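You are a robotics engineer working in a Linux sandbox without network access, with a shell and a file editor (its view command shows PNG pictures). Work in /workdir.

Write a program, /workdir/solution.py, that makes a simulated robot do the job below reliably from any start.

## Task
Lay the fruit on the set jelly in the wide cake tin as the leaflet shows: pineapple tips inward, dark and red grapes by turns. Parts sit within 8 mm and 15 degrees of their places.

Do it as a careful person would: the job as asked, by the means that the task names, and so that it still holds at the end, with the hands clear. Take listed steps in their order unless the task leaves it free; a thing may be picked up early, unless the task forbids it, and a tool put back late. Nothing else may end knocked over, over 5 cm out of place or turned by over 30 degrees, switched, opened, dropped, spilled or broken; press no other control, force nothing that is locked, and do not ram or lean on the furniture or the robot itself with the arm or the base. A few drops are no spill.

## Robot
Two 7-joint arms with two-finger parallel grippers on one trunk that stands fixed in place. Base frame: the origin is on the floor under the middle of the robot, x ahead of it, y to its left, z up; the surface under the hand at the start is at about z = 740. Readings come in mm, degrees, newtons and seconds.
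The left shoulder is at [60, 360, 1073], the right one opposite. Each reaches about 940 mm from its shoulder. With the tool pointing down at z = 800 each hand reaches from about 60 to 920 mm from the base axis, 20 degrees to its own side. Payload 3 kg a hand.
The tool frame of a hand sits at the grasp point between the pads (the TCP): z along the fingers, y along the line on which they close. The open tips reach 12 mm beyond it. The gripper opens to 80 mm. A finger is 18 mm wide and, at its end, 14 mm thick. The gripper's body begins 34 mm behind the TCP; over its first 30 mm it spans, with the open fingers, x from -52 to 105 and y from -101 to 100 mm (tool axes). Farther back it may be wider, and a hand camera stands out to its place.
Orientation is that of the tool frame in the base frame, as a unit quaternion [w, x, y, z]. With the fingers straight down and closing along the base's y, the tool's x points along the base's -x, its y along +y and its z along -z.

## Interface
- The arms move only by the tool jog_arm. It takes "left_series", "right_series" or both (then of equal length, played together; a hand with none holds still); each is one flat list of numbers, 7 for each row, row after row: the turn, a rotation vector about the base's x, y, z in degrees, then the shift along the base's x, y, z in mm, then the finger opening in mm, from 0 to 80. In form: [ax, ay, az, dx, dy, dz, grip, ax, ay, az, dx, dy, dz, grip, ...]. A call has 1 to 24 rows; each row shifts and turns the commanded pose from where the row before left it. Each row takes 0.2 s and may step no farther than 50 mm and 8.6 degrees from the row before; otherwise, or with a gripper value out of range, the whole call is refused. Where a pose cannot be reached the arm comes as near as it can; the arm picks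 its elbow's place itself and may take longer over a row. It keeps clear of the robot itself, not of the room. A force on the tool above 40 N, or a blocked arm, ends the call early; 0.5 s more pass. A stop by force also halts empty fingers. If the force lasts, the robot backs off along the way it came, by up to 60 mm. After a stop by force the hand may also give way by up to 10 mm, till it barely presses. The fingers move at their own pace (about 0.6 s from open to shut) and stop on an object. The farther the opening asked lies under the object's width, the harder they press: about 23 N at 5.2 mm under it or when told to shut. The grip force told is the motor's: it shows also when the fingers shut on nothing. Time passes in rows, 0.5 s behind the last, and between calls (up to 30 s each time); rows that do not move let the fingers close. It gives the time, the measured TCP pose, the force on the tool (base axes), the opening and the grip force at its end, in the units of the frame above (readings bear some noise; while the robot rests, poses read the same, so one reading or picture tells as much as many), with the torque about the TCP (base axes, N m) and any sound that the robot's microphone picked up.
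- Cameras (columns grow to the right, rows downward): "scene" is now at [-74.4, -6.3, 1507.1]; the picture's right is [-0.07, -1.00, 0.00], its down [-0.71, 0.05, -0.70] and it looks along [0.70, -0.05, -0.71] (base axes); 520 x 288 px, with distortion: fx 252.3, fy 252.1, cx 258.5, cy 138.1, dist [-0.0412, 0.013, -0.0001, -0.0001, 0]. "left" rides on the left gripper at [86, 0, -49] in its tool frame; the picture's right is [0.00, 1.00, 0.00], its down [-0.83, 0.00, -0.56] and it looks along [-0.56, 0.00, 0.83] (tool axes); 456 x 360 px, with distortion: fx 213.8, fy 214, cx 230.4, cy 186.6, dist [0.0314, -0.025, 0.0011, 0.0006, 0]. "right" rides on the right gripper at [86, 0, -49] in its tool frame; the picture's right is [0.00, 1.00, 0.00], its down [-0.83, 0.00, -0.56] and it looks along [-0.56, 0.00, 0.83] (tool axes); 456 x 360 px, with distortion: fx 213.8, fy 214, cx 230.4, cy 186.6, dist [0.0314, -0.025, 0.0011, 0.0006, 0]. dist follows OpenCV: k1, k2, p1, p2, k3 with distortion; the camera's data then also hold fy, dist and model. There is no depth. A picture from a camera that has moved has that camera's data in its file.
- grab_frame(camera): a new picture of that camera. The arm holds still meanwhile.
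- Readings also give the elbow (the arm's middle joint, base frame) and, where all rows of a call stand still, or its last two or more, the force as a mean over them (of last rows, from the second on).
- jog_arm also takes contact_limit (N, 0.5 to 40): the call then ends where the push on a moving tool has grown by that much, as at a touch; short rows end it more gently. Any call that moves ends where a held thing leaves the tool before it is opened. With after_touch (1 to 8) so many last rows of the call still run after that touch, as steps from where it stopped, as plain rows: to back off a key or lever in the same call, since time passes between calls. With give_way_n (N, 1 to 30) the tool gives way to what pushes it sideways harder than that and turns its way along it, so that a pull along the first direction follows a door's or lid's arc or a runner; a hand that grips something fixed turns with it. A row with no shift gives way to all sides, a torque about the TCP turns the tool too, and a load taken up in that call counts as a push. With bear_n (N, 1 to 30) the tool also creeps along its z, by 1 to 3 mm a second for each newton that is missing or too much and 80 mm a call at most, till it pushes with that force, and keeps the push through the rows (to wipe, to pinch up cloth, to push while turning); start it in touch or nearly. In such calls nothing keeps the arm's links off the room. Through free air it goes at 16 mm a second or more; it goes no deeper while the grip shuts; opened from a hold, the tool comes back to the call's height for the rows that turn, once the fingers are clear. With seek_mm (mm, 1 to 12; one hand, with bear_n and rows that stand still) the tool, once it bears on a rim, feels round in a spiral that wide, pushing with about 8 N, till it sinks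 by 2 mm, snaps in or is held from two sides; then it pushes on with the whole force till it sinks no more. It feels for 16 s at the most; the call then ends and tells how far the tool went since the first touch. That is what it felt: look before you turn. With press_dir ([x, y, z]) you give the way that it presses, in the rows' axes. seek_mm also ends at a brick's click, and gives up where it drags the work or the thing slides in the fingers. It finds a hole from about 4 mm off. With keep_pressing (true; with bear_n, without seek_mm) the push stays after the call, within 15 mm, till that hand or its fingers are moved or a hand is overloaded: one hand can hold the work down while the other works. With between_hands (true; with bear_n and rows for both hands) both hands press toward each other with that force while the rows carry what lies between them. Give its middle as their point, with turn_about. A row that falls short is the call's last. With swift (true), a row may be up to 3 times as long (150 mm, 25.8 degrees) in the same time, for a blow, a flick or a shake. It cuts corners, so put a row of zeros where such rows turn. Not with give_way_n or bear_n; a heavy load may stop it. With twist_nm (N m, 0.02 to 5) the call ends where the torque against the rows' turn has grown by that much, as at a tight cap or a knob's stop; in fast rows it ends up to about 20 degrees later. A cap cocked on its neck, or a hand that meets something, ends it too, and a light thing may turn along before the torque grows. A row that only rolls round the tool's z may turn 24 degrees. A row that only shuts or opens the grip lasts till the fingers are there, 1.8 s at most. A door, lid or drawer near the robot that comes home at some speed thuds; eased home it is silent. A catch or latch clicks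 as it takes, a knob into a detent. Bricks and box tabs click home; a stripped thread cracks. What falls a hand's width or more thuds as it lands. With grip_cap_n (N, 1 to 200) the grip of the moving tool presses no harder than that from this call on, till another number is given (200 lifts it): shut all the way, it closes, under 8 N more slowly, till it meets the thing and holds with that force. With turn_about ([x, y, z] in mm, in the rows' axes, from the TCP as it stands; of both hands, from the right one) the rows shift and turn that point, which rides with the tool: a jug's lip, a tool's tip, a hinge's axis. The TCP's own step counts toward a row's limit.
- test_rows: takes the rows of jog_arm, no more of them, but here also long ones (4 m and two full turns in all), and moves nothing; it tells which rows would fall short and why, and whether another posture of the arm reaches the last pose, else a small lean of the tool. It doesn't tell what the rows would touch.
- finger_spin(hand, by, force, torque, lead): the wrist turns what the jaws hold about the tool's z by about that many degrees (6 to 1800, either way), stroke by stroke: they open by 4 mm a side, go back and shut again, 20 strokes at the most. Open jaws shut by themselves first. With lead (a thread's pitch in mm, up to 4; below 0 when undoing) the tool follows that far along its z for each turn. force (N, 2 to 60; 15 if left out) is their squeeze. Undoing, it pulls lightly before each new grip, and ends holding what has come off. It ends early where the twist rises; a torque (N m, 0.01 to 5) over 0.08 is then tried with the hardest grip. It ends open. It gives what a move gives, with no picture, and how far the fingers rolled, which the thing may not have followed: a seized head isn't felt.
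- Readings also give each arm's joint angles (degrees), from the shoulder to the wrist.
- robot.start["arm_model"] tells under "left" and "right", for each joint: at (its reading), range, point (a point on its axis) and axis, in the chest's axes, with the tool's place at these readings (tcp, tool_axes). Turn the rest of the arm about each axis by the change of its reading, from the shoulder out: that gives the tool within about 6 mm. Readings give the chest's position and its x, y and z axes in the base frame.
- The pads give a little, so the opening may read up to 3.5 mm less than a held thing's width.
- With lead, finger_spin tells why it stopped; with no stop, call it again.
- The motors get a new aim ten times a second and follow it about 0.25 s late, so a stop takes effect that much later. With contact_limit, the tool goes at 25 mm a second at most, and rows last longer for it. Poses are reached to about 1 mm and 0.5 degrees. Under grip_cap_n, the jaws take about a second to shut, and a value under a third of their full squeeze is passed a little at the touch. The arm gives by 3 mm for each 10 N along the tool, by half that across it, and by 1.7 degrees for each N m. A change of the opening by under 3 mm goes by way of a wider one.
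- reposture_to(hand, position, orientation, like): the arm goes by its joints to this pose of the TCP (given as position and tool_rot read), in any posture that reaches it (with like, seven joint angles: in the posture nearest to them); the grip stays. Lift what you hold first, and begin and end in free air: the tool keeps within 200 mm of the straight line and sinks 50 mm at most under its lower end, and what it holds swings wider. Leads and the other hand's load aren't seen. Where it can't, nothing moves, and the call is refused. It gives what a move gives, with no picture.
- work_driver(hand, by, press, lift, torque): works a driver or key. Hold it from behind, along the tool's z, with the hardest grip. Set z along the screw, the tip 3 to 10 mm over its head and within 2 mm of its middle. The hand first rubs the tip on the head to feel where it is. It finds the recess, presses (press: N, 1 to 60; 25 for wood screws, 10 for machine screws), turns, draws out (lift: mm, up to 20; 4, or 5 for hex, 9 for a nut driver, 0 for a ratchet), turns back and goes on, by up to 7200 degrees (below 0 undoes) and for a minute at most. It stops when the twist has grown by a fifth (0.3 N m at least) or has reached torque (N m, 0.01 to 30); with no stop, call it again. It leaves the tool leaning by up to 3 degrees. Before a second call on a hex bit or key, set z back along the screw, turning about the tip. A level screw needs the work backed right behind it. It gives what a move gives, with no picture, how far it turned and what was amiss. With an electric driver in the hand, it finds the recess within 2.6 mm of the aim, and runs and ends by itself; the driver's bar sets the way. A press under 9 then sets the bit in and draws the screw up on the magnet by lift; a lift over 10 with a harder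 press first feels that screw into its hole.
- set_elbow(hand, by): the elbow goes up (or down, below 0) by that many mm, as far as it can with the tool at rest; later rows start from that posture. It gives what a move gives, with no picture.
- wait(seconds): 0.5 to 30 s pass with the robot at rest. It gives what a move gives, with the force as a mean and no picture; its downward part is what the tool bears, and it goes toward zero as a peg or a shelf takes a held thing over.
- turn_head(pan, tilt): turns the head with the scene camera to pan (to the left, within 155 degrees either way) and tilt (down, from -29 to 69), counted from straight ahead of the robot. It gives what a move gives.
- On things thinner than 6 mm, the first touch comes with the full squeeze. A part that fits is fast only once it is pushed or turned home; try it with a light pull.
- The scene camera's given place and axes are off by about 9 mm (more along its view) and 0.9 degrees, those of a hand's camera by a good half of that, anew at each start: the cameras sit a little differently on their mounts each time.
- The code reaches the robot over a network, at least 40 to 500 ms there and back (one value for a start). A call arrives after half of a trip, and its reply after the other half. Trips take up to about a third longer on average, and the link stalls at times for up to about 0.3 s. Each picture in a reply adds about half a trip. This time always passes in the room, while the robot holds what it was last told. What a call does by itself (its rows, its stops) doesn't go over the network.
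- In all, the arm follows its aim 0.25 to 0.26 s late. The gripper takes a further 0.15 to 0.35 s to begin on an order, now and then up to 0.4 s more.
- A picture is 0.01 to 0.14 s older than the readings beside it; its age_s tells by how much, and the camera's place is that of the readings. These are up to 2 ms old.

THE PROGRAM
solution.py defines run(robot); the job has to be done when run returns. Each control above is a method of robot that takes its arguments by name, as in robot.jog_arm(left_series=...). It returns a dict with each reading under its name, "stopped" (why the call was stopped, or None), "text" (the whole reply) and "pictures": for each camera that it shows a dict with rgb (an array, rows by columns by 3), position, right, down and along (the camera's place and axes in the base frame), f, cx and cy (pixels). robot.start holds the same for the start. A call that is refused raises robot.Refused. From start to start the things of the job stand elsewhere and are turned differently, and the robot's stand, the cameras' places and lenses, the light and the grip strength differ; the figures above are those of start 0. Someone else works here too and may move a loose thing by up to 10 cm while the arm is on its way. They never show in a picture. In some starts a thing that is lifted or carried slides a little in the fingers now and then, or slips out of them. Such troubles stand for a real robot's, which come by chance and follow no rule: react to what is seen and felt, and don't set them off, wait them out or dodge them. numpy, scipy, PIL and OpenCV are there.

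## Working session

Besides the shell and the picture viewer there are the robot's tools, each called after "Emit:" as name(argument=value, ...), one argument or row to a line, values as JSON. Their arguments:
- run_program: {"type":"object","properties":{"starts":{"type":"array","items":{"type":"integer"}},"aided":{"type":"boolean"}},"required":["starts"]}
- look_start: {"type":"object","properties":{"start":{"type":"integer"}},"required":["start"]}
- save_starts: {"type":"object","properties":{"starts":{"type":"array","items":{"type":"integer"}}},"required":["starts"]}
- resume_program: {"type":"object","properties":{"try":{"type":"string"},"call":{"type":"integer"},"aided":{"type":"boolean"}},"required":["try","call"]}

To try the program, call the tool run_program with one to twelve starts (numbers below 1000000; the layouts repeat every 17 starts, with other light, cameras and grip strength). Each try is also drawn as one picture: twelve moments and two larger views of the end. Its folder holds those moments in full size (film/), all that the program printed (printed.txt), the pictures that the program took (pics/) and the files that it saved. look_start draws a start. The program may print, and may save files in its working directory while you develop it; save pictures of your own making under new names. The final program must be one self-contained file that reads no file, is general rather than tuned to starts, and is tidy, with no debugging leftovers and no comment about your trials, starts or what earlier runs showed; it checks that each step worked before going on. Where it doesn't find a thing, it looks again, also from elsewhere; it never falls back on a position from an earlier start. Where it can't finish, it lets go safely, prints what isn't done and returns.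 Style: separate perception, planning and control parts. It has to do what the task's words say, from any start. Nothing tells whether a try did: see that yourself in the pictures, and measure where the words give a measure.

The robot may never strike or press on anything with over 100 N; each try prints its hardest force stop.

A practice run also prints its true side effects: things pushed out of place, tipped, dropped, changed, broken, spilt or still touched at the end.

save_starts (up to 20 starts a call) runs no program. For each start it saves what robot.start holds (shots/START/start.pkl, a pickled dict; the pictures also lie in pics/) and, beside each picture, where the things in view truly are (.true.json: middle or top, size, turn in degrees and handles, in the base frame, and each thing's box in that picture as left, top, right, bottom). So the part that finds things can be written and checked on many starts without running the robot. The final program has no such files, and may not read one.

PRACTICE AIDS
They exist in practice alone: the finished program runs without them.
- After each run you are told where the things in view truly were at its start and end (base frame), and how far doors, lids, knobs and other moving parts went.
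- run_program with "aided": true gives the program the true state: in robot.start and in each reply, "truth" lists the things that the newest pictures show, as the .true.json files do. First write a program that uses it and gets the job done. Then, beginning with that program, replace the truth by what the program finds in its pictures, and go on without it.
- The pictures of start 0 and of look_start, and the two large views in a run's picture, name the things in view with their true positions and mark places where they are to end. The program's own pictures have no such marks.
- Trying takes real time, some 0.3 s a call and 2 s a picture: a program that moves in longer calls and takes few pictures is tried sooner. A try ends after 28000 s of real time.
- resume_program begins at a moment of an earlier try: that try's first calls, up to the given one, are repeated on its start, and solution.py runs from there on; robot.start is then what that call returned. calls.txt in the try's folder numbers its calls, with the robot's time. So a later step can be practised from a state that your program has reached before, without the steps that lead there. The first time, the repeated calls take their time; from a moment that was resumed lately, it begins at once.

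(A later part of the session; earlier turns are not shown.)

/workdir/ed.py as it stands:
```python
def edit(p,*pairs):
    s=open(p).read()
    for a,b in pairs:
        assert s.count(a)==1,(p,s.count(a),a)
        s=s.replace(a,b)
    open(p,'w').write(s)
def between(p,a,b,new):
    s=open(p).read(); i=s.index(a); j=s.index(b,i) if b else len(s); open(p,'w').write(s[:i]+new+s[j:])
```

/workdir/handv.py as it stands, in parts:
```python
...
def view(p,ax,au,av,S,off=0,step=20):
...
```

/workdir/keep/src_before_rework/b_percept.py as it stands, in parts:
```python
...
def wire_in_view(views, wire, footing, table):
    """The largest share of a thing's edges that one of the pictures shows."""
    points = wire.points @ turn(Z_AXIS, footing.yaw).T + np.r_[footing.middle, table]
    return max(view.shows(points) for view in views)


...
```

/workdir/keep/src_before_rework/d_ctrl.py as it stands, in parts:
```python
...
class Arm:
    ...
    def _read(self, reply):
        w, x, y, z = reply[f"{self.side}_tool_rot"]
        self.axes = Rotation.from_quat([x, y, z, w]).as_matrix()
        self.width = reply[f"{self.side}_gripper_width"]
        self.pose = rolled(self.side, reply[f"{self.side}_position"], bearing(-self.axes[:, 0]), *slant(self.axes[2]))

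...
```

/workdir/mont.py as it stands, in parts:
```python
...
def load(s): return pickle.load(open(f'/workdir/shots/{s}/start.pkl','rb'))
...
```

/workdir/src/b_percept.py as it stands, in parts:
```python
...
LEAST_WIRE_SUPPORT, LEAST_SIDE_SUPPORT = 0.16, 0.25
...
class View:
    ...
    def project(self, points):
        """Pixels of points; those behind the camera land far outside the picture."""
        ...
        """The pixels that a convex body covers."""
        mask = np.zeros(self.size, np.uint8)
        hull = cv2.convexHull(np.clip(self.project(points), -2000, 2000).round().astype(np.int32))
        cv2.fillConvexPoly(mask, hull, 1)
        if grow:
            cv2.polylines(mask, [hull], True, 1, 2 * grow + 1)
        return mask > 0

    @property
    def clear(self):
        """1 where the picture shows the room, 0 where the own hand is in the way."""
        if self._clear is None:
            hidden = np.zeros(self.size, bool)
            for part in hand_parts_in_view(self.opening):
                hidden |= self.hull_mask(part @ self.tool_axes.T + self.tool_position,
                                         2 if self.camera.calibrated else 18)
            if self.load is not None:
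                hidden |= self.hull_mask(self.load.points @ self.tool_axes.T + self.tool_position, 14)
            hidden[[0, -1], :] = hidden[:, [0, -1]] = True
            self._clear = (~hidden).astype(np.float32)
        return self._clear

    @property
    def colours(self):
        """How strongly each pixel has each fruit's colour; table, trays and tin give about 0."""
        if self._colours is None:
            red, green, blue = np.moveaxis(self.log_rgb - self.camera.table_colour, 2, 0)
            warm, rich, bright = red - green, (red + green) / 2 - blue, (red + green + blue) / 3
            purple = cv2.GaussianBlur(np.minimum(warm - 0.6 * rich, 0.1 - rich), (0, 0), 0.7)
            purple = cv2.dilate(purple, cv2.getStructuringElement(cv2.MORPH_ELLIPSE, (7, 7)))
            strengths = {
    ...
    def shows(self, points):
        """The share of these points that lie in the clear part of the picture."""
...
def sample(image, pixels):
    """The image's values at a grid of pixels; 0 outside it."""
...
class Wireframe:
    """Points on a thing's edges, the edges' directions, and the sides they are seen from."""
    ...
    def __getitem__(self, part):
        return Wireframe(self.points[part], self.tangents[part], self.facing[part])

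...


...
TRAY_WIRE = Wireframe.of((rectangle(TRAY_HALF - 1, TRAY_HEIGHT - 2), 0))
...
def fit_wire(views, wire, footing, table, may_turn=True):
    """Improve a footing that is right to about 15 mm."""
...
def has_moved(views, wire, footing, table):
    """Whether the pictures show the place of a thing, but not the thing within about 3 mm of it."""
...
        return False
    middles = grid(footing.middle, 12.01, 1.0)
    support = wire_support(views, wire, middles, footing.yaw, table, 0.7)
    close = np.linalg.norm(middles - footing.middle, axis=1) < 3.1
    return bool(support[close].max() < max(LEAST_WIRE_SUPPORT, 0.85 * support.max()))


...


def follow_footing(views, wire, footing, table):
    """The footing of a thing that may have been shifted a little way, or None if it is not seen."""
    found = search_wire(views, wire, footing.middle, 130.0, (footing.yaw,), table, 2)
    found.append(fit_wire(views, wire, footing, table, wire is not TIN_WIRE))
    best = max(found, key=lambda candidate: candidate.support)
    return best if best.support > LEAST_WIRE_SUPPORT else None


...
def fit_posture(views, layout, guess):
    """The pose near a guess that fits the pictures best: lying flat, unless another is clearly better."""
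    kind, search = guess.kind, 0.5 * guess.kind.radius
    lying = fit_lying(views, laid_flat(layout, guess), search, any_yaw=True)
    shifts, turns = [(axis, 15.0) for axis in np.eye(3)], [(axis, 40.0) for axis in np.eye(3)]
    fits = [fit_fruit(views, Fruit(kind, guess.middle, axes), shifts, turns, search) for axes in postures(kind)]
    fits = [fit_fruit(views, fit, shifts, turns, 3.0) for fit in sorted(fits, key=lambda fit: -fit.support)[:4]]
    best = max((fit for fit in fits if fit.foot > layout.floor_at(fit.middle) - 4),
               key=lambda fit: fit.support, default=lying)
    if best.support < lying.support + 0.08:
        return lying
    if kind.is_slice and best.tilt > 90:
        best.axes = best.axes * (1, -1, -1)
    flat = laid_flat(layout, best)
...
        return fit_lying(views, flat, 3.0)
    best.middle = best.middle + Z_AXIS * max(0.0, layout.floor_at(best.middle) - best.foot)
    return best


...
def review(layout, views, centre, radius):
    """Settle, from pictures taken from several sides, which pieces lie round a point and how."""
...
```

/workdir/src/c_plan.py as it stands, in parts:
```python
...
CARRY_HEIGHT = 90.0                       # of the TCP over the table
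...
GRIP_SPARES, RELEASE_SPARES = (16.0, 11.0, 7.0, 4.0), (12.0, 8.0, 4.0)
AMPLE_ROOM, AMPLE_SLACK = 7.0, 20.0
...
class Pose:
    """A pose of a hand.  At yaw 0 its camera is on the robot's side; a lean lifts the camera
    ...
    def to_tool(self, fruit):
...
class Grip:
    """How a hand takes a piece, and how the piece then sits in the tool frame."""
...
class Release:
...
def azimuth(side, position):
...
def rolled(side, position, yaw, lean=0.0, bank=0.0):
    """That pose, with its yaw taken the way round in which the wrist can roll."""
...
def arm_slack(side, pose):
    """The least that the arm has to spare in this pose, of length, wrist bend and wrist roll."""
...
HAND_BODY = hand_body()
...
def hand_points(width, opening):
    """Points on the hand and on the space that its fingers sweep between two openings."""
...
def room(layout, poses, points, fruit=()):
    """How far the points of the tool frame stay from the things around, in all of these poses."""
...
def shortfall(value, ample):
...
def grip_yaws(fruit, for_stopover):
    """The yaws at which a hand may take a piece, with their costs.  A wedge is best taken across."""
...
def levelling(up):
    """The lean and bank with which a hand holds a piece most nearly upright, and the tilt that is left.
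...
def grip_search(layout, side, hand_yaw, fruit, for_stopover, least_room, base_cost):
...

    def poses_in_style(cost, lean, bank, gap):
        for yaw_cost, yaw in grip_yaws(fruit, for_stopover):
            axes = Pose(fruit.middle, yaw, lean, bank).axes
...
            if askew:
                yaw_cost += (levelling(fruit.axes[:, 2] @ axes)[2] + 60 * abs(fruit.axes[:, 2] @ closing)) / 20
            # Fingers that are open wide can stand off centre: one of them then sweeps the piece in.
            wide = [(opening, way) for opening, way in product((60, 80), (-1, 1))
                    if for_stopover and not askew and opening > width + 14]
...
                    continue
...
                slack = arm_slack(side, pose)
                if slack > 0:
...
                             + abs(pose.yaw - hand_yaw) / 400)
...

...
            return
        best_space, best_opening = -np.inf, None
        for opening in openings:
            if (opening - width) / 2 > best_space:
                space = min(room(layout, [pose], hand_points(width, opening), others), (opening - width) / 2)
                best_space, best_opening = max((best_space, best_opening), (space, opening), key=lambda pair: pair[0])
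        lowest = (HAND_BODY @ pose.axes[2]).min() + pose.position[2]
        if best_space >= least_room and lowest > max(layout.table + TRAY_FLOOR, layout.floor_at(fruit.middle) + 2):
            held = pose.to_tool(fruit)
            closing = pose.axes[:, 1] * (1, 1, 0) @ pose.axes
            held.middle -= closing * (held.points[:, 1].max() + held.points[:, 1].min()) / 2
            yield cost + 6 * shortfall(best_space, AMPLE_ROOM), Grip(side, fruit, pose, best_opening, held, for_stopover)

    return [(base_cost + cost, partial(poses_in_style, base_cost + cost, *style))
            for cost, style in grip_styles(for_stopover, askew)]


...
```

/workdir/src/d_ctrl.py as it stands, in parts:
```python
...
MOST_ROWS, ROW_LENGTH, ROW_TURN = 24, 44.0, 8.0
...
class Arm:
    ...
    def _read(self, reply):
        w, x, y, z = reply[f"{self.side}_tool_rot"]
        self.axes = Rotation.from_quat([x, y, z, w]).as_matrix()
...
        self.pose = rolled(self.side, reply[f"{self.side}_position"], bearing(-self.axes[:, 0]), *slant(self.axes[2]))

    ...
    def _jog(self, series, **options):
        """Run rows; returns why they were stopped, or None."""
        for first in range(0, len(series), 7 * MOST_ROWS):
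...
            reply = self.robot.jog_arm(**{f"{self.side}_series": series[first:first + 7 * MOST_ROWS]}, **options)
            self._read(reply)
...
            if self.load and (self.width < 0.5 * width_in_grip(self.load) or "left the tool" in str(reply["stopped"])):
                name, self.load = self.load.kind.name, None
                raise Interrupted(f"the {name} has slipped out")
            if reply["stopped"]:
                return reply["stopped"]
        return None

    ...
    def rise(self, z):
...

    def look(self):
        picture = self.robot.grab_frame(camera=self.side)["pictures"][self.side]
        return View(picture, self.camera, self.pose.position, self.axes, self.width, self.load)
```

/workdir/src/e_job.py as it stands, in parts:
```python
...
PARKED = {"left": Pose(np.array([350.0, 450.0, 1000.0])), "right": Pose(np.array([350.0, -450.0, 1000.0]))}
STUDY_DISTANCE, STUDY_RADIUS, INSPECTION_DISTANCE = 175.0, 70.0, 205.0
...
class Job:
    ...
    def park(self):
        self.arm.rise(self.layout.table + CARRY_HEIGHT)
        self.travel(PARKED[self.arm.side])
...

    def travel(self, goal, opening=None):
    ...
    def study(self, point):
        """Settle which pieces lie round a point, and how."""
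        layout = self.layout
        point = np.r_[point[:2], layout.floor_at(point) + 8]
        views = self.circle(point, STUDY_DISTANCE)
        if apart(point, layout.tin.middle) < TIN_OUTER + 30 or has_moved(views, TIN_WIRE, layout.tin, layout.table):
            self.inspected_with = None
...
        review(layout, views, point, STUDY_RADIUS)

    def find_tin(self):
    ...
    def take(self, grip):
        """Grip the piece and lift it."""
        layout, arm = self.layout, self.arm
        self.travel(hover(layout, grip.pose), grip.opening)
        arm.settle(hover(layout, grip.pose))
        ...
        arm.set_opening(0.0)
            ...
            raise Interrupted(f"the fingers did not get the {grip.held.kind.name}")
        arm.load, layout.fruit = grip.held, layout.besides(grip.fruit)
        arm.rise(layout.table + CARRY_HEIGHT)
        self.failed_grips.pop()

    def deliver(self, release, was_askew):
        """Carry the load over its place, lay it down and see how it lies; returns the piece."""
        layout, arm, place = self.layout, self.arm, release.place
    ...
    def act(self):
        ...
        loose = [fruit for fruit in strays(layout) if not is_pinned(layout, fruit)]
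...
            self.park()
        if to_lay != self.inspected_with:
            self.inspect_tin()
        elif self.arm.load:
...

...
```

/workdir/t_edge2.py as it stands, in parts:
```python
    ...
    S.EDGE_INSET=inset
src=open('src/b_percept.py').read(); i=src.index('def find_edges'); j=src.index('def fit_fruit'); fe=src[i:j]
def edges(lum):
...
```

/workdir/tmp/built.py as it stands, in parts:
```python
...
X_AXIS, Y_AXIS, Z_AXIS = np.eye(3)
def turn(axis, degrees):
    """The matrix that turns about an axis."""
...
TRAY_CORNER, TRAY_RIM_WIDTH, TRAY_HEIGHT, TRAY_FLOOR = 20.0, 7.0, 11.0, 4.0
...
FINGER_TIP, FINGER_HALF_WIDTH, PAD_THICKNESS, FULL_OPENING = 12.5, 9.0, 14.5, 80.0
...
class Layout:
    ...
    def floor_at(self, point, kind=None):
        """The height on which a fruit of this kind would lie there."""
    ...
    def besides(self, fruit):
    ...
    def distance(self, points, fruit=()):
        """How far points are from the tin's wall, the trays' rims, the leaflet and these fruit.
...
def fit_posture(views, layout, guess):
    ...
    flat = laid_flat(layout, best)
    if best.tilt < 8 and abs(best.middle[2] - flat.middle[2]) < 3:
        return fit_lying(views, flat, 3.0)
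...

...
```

```bash
cd /workdir && cat > /tmp/e.py <<'EOF'
from ed import *
edit('src/b_percept.py',
('''def follow_footing(views, wire, footing, table):''','''def refit_trays(layout, views):
    """Measure anew the trays that these pictures show nearly whole."""
    for index, tray in enumerate(layout.trays):
        points = TRAY_WIRE.placed(tray, layout.table)
        if (sum(sample(view.clear, view.project(points)[None]) for view in views) > 0.5).mean() > 0.7:
            fit = fit_wire(views, TRAY_WIRE, tray, layout.table)
            layout.trays[index] = fit if fit.support > LEAST_SIDE_SUPPORT else tray


def follow_footing(views, wire, footing, table):'''),
('''    points = wire.points @ turn(Z_AXIS, footing.yaw).T + np.r_[footing.middle, table]
    if max((view.shows(points) for view in views), default=0.0) < 0.3:''','''    if max((view.shows(wire.placed(footing, table)) for view in views), default=0.0) < 0.3:'''),
('''        return Wireframe(self.points[part], self.tangents[part], self.facing[part])
''','''        return Wireframe(self.points[part], self.tangents[part], self.facing[part])

    def placed(self, footing, table):
        return self.points @ turn(Z_AXIS, footing.yaw).T + np.r_[footing.middle, table]
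'''),
("if best.tilt < 8 and abs(best.middle[2] - flat.middle[2]) < 3:","if best.tilt < 11 and abs(best.middle[2] - flat.middle[2]) < 3.5:"),
)
between('src/c_plan.py','    def poses_in_style(cost, lean, bank, gap):','    return [(base_cost + cost, partial(poses_in_style','''    def poses_in_style(cost, lean, bank, gap):
        for yaw_cost, yaw in grip_yaws(fruit, for_stopover):
            axes = Pose(fruit.middle, yaw, lean, bank).axes
            closing, slope = np.r_[axes[:2, 1] / np.linalg.norm(axes[:2, 1]), 0], abs(axes[2, 1])
            across, level = body @ axes[:, 1], body @ closing
            width, middle = round(np.ptp(across)), fruit.middle + closing * (across.max() + across.min()) / 2
            flank_top = fruit.middle[2] + min(body[way * level > (way * level).max() - 2.6, 2].max() for way in (-1, 1))
            if askew:
                yaw_cost += (levelling(fruit.axes[:, 2] @ axes)[2] + 60 * abs(fruit.axes[:, 2] @ closing)) / 20
            # Fingers that are open wide can stand off centre: one of them then sweeps the piece in.
            wide = [(opening, way) for opening, way in product((60, 80), (-1, 1))
                    if for_stopover and not askew and opening > width + 14]
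            for opening, way in [(width + 10, 0), *wide]:
                tips = foot + gap + (opening / 2 + PAD_THICKNESS) * slope
                if tips + width / 2 * slope > flank_top - 2.5:
                    continue
                sweep = way * ((opening - width) / 2 - 3.5) * closing
                height = tips + FINGER_HALF_WIDTH * abs(axes[2, 0]) - FINGER_TIP * axes[2, 2]
                pose = rolled(side, np.r_[(middle + sweep)[:2], height], yaw, lean, bank)
                slack = arm_slack(side, pose)
                if slack > 0:
                    total = (cost + yaw_cost + np.linalg.norm(sweep) / 20 + 4 * shortfall(slack, AMPLE_SLACK)
                             + abs(pose.yaw - hand_yaw) / 400)
                    openings = [opening] if way else width + np.array(GRIP_SPARES)
                    yield total, partial(with_room, total, pose, width, openings, sweep)

    def with_room(cost, pose, width, openings, sweep):
        if sweep.any() and min(layout.distance(fruit.points + share * sweep, others).min() for share in (0.5, 1)) < 2:
            return
        best_space, best_opening = -np.inf, None
        for opening in openings:
            if (opening - width) / 2 > best_space:
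                space = min(room(layout, [pose], hand_points(width, opening), others), (opening - width) / 2)
                best_space, best_opening = max((best_space, best_opening), (space, opening), key=lambda pair: pair[0])
        lowest = (HAND_BODY @ pose.axes[2]).min() + pose.position[2]
        if best_space >= least_room and lowest > max(layout.table + TRAY_FLOOR, layout.floor_at(fruit.middle) + 2):
            held = pose.to_tool(fruit)
            closing = pose.axes[:, 1] * (1, 1, 0) @ pose.axes
            held.middle -= closing * (held.points[:, 1].max() + held.points[:, 1].min()) / 2
            yield cost + 6 * shortfall(best_space, AMPLE_ROOM), Grip(side, fruit, pose, best_opening, held, for_stopover)

''')
edit('src/d_ctrl.py',
('''        self.width = reply[f"{self.side}_gripper_width"]
''','''        self.width, self.joints = reply[f"{self.side}_gripper_width"], reply[f"{self.side}_joint angles"]
'''),
('''        for first in range(0, len(series), 7 * MOST_ROWS):
            reply = self.robot.jog_arm(**{f"{self.side}_series": series[first:first + 7 * MOST_ROWS]}, **options)
            self._read(reply)
''','''        for first in range(0, len(series), 7 * MOST_ROWS):
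            width = self.width
            reply = self.robot.jog_arm(**{f"{self.side}_series": series[first:first + 7 * MOST_ROWS]}, **options)
            self._read(reply)
            if self.load and self.width < width - 3:    # the fingers are closing: see where they stop
                self._read(self.robot.wait(seconds=4))
'''),
('''    def look(self):''','''    @property
    def shoulder_twist(self):
        """How far the upper arm has rolled; it grows as the hand passes close to the shoulder."""
        return abs(self.joints[2])

    def unwind(self):
        """Bring the joints, in free air, back to their plainest posture for the present pose."""
        ahead = azimuth(self.side, self.pose.position)
        plain = [-ahead, -40.0, 0.0, 165.0, 0.0, 55.0, self.pose.yaw - ahead]
        orientation = np.roll(Rotation.from_matrix(self.axes).as_quat(), 1)
        with suppress(self.robot.Refused):
            self._read(self.robot.reposture_to(hand=self.side, position=self.pose.position.tolist(),
                                               orientation=orientation.tolist(), like=plain))

    def look(self):'''))
edit('src/e_job.py',
('''        self.travel(PARKED[self.arm.side])
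''','''        self.travel(PARKED[self.arm.side])
        if self.arm.shoulder_twist > 20:
            self.arm.unwind()
'''),
('''        review(layout, views, point, STUDY_RADIUS)
''','''        refit_trays(layout, views)
        review(layout, views, point, STUDY_RADIUS)
'''),
('''        self.failed_grips.pop()
        arm.load, layout.fruit = grip.held, layout.besides(grip.fruit)
        arm.rise(layout.table + CARRY_HEIGHT)
''','''        arm.load, layout.fruit = grip.held, layout.besides(grip.fruit)
        arm.rise(layout.table + CARRY_HEIGHT)
        self.failed_grips.pop()
'''),
('''        if to_lay != self.inspected_with:
''','''        if self.arm.shoulder_twist > 90 and not self.arm.load:
            self.park()
        if to_lay != self.inspected_with:
'''))
EOF
PYTHONPATH=. python3 /tmp/e.py && ./build.sh debug; cat t_plan.py; python3 - <<'EOF'
import pickle
st,tape=pickle.load(open('/workdir/runs/022_start44/tape.pkl','rb'))
for n,k,r in tape[:12]:
    if n=='jog_arm':
        h='left' if 'left_series' in k else 'right'; print(h,r[h+'_position'],r[h+'_joint angles'])
EOF
```

```text
from tlib import *
import time
def lay(s):
    d=pickle.load(open(f'tmp/lay{s}.pkl','rb'))
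    L=S.Layout(d['table'],S.Footing(**d['tin']),S.Footing(**d['leaflet']),[S.Footing(**t) for t in d['trays']],[S.Fruit(S.KINDS[k],m,a) for k,m,a in d['fruit'] if m[1]>-640]); L.trays=L.trays[:2]; L.mark_work_area(); return L
class FA:
    def __init__(s,side): s.side=side; s.pose=S.PARKED[side]; s.load=None
    def can_follow(s,p): return True
def desc(L,g):
    gap=g.pose.position[2]-g.fruit.foot; p=g.pose
    r=S.room(L,[p],S.hand_points(S.width_in_grip(g.held),g.opening),[f for f in L.fruit if f is not g.fruit]); sl=S.arm_slack(g.side,p)
    return g.fruit.kind.name[0]+g.side[0].upper()+('*' if g.for_stopover else '')+(f'/{p.lean:.0f}' if p.lean else '')+(f'b{p.bank:.0f}' if p.bank else '')+(f'o{g.opening:.0f}' if g.opening in(60,80) else '')+(f'^{gap:.0f}' if gap>15 and not p.lean else '')+(f'[{r:.1f},{sl:.0f}]' if r<3 or sl<8 else '')
class J(S.Job):
    def __init__(j,L):
        j.layout=L; j.arms={h:FA(h) for h in S.SIDES}; j.arm=j.arms['left']; j.stopovers_in_a_row=0; j.failed_grips=[]; j.inspected_with=None; j.out=[]
    def park(j): j.arm.pose=S.PARKED[j.arm.side]
    def inspect_tin(j): j.inspected_with=list(S.open_counts(j.layout))
    def approach(j,g,places,ways):
        j.arm.pose=S.hover(j.layout,g.pose); return j.choose_move([g.fruit],places,ways,[g.side])
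    def search(j,k): raise S.CannotFinish('lost')
    def carry(j,g,r):
        L=j.layout; j.out.append(desc(L,g)); f=r.pose.to_base(g.held); L.fruit.remove(g.fruit)
        if g.fruit.tilt>1: j.out[-1]+=f'(t{g.fruit.tilt:.0f}>{f.tilt:.0f}@{r.pose.lean:.0f})'
        if f.tilt<45: f=S.laid_flat(L,f)
        else: f.middle=f.middle+S.Z_AXIS*(L.floor_at(f.middle)-f.foot)
        L.fruit.append(f); j.arm.pose=S.hover(L,r.pose); return f
    def go(j,n=60):
        try:
            for _ in range(n):
                if not j.act(): break
            else: j.out.append('LOOP')
        except S.CannotFinish as e: j.out.append(f'STUCK {e}')
        return j.out
if __name__=='__main__':
  for s in map(int,sys.argv[1:]):
    t0=time.time(); out=J(lay(s)).go()
    print(s,len(out),' '.join(out),'t%.0f'%(time.time()-t0),flush=True)
left [347.8, 450.8, 1000.4] [-8.3, -41.6, -10.2, 166.9, -8.2, 54.5, -11.2]
right [351.2, -449.6, 998.6] [-8.1, -40.8, -10.0, 166.6, -7.9, 53.9, -11.0]
left [453.4, 578.1, 1030.8] [-8.7, -14.8, -19.8, 140.3, -6.1, 53.9, -24.3]
left [448.7, 251.6, 1028.3] [7.9, -22.3, 7.6, 148.5, 3.4, 53.7, 12.9]
left [689.0, 249.6, 1029.9] [5.1, 17.8, 5.4, 100.9, -1.9, 61.5, 11.2]
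```

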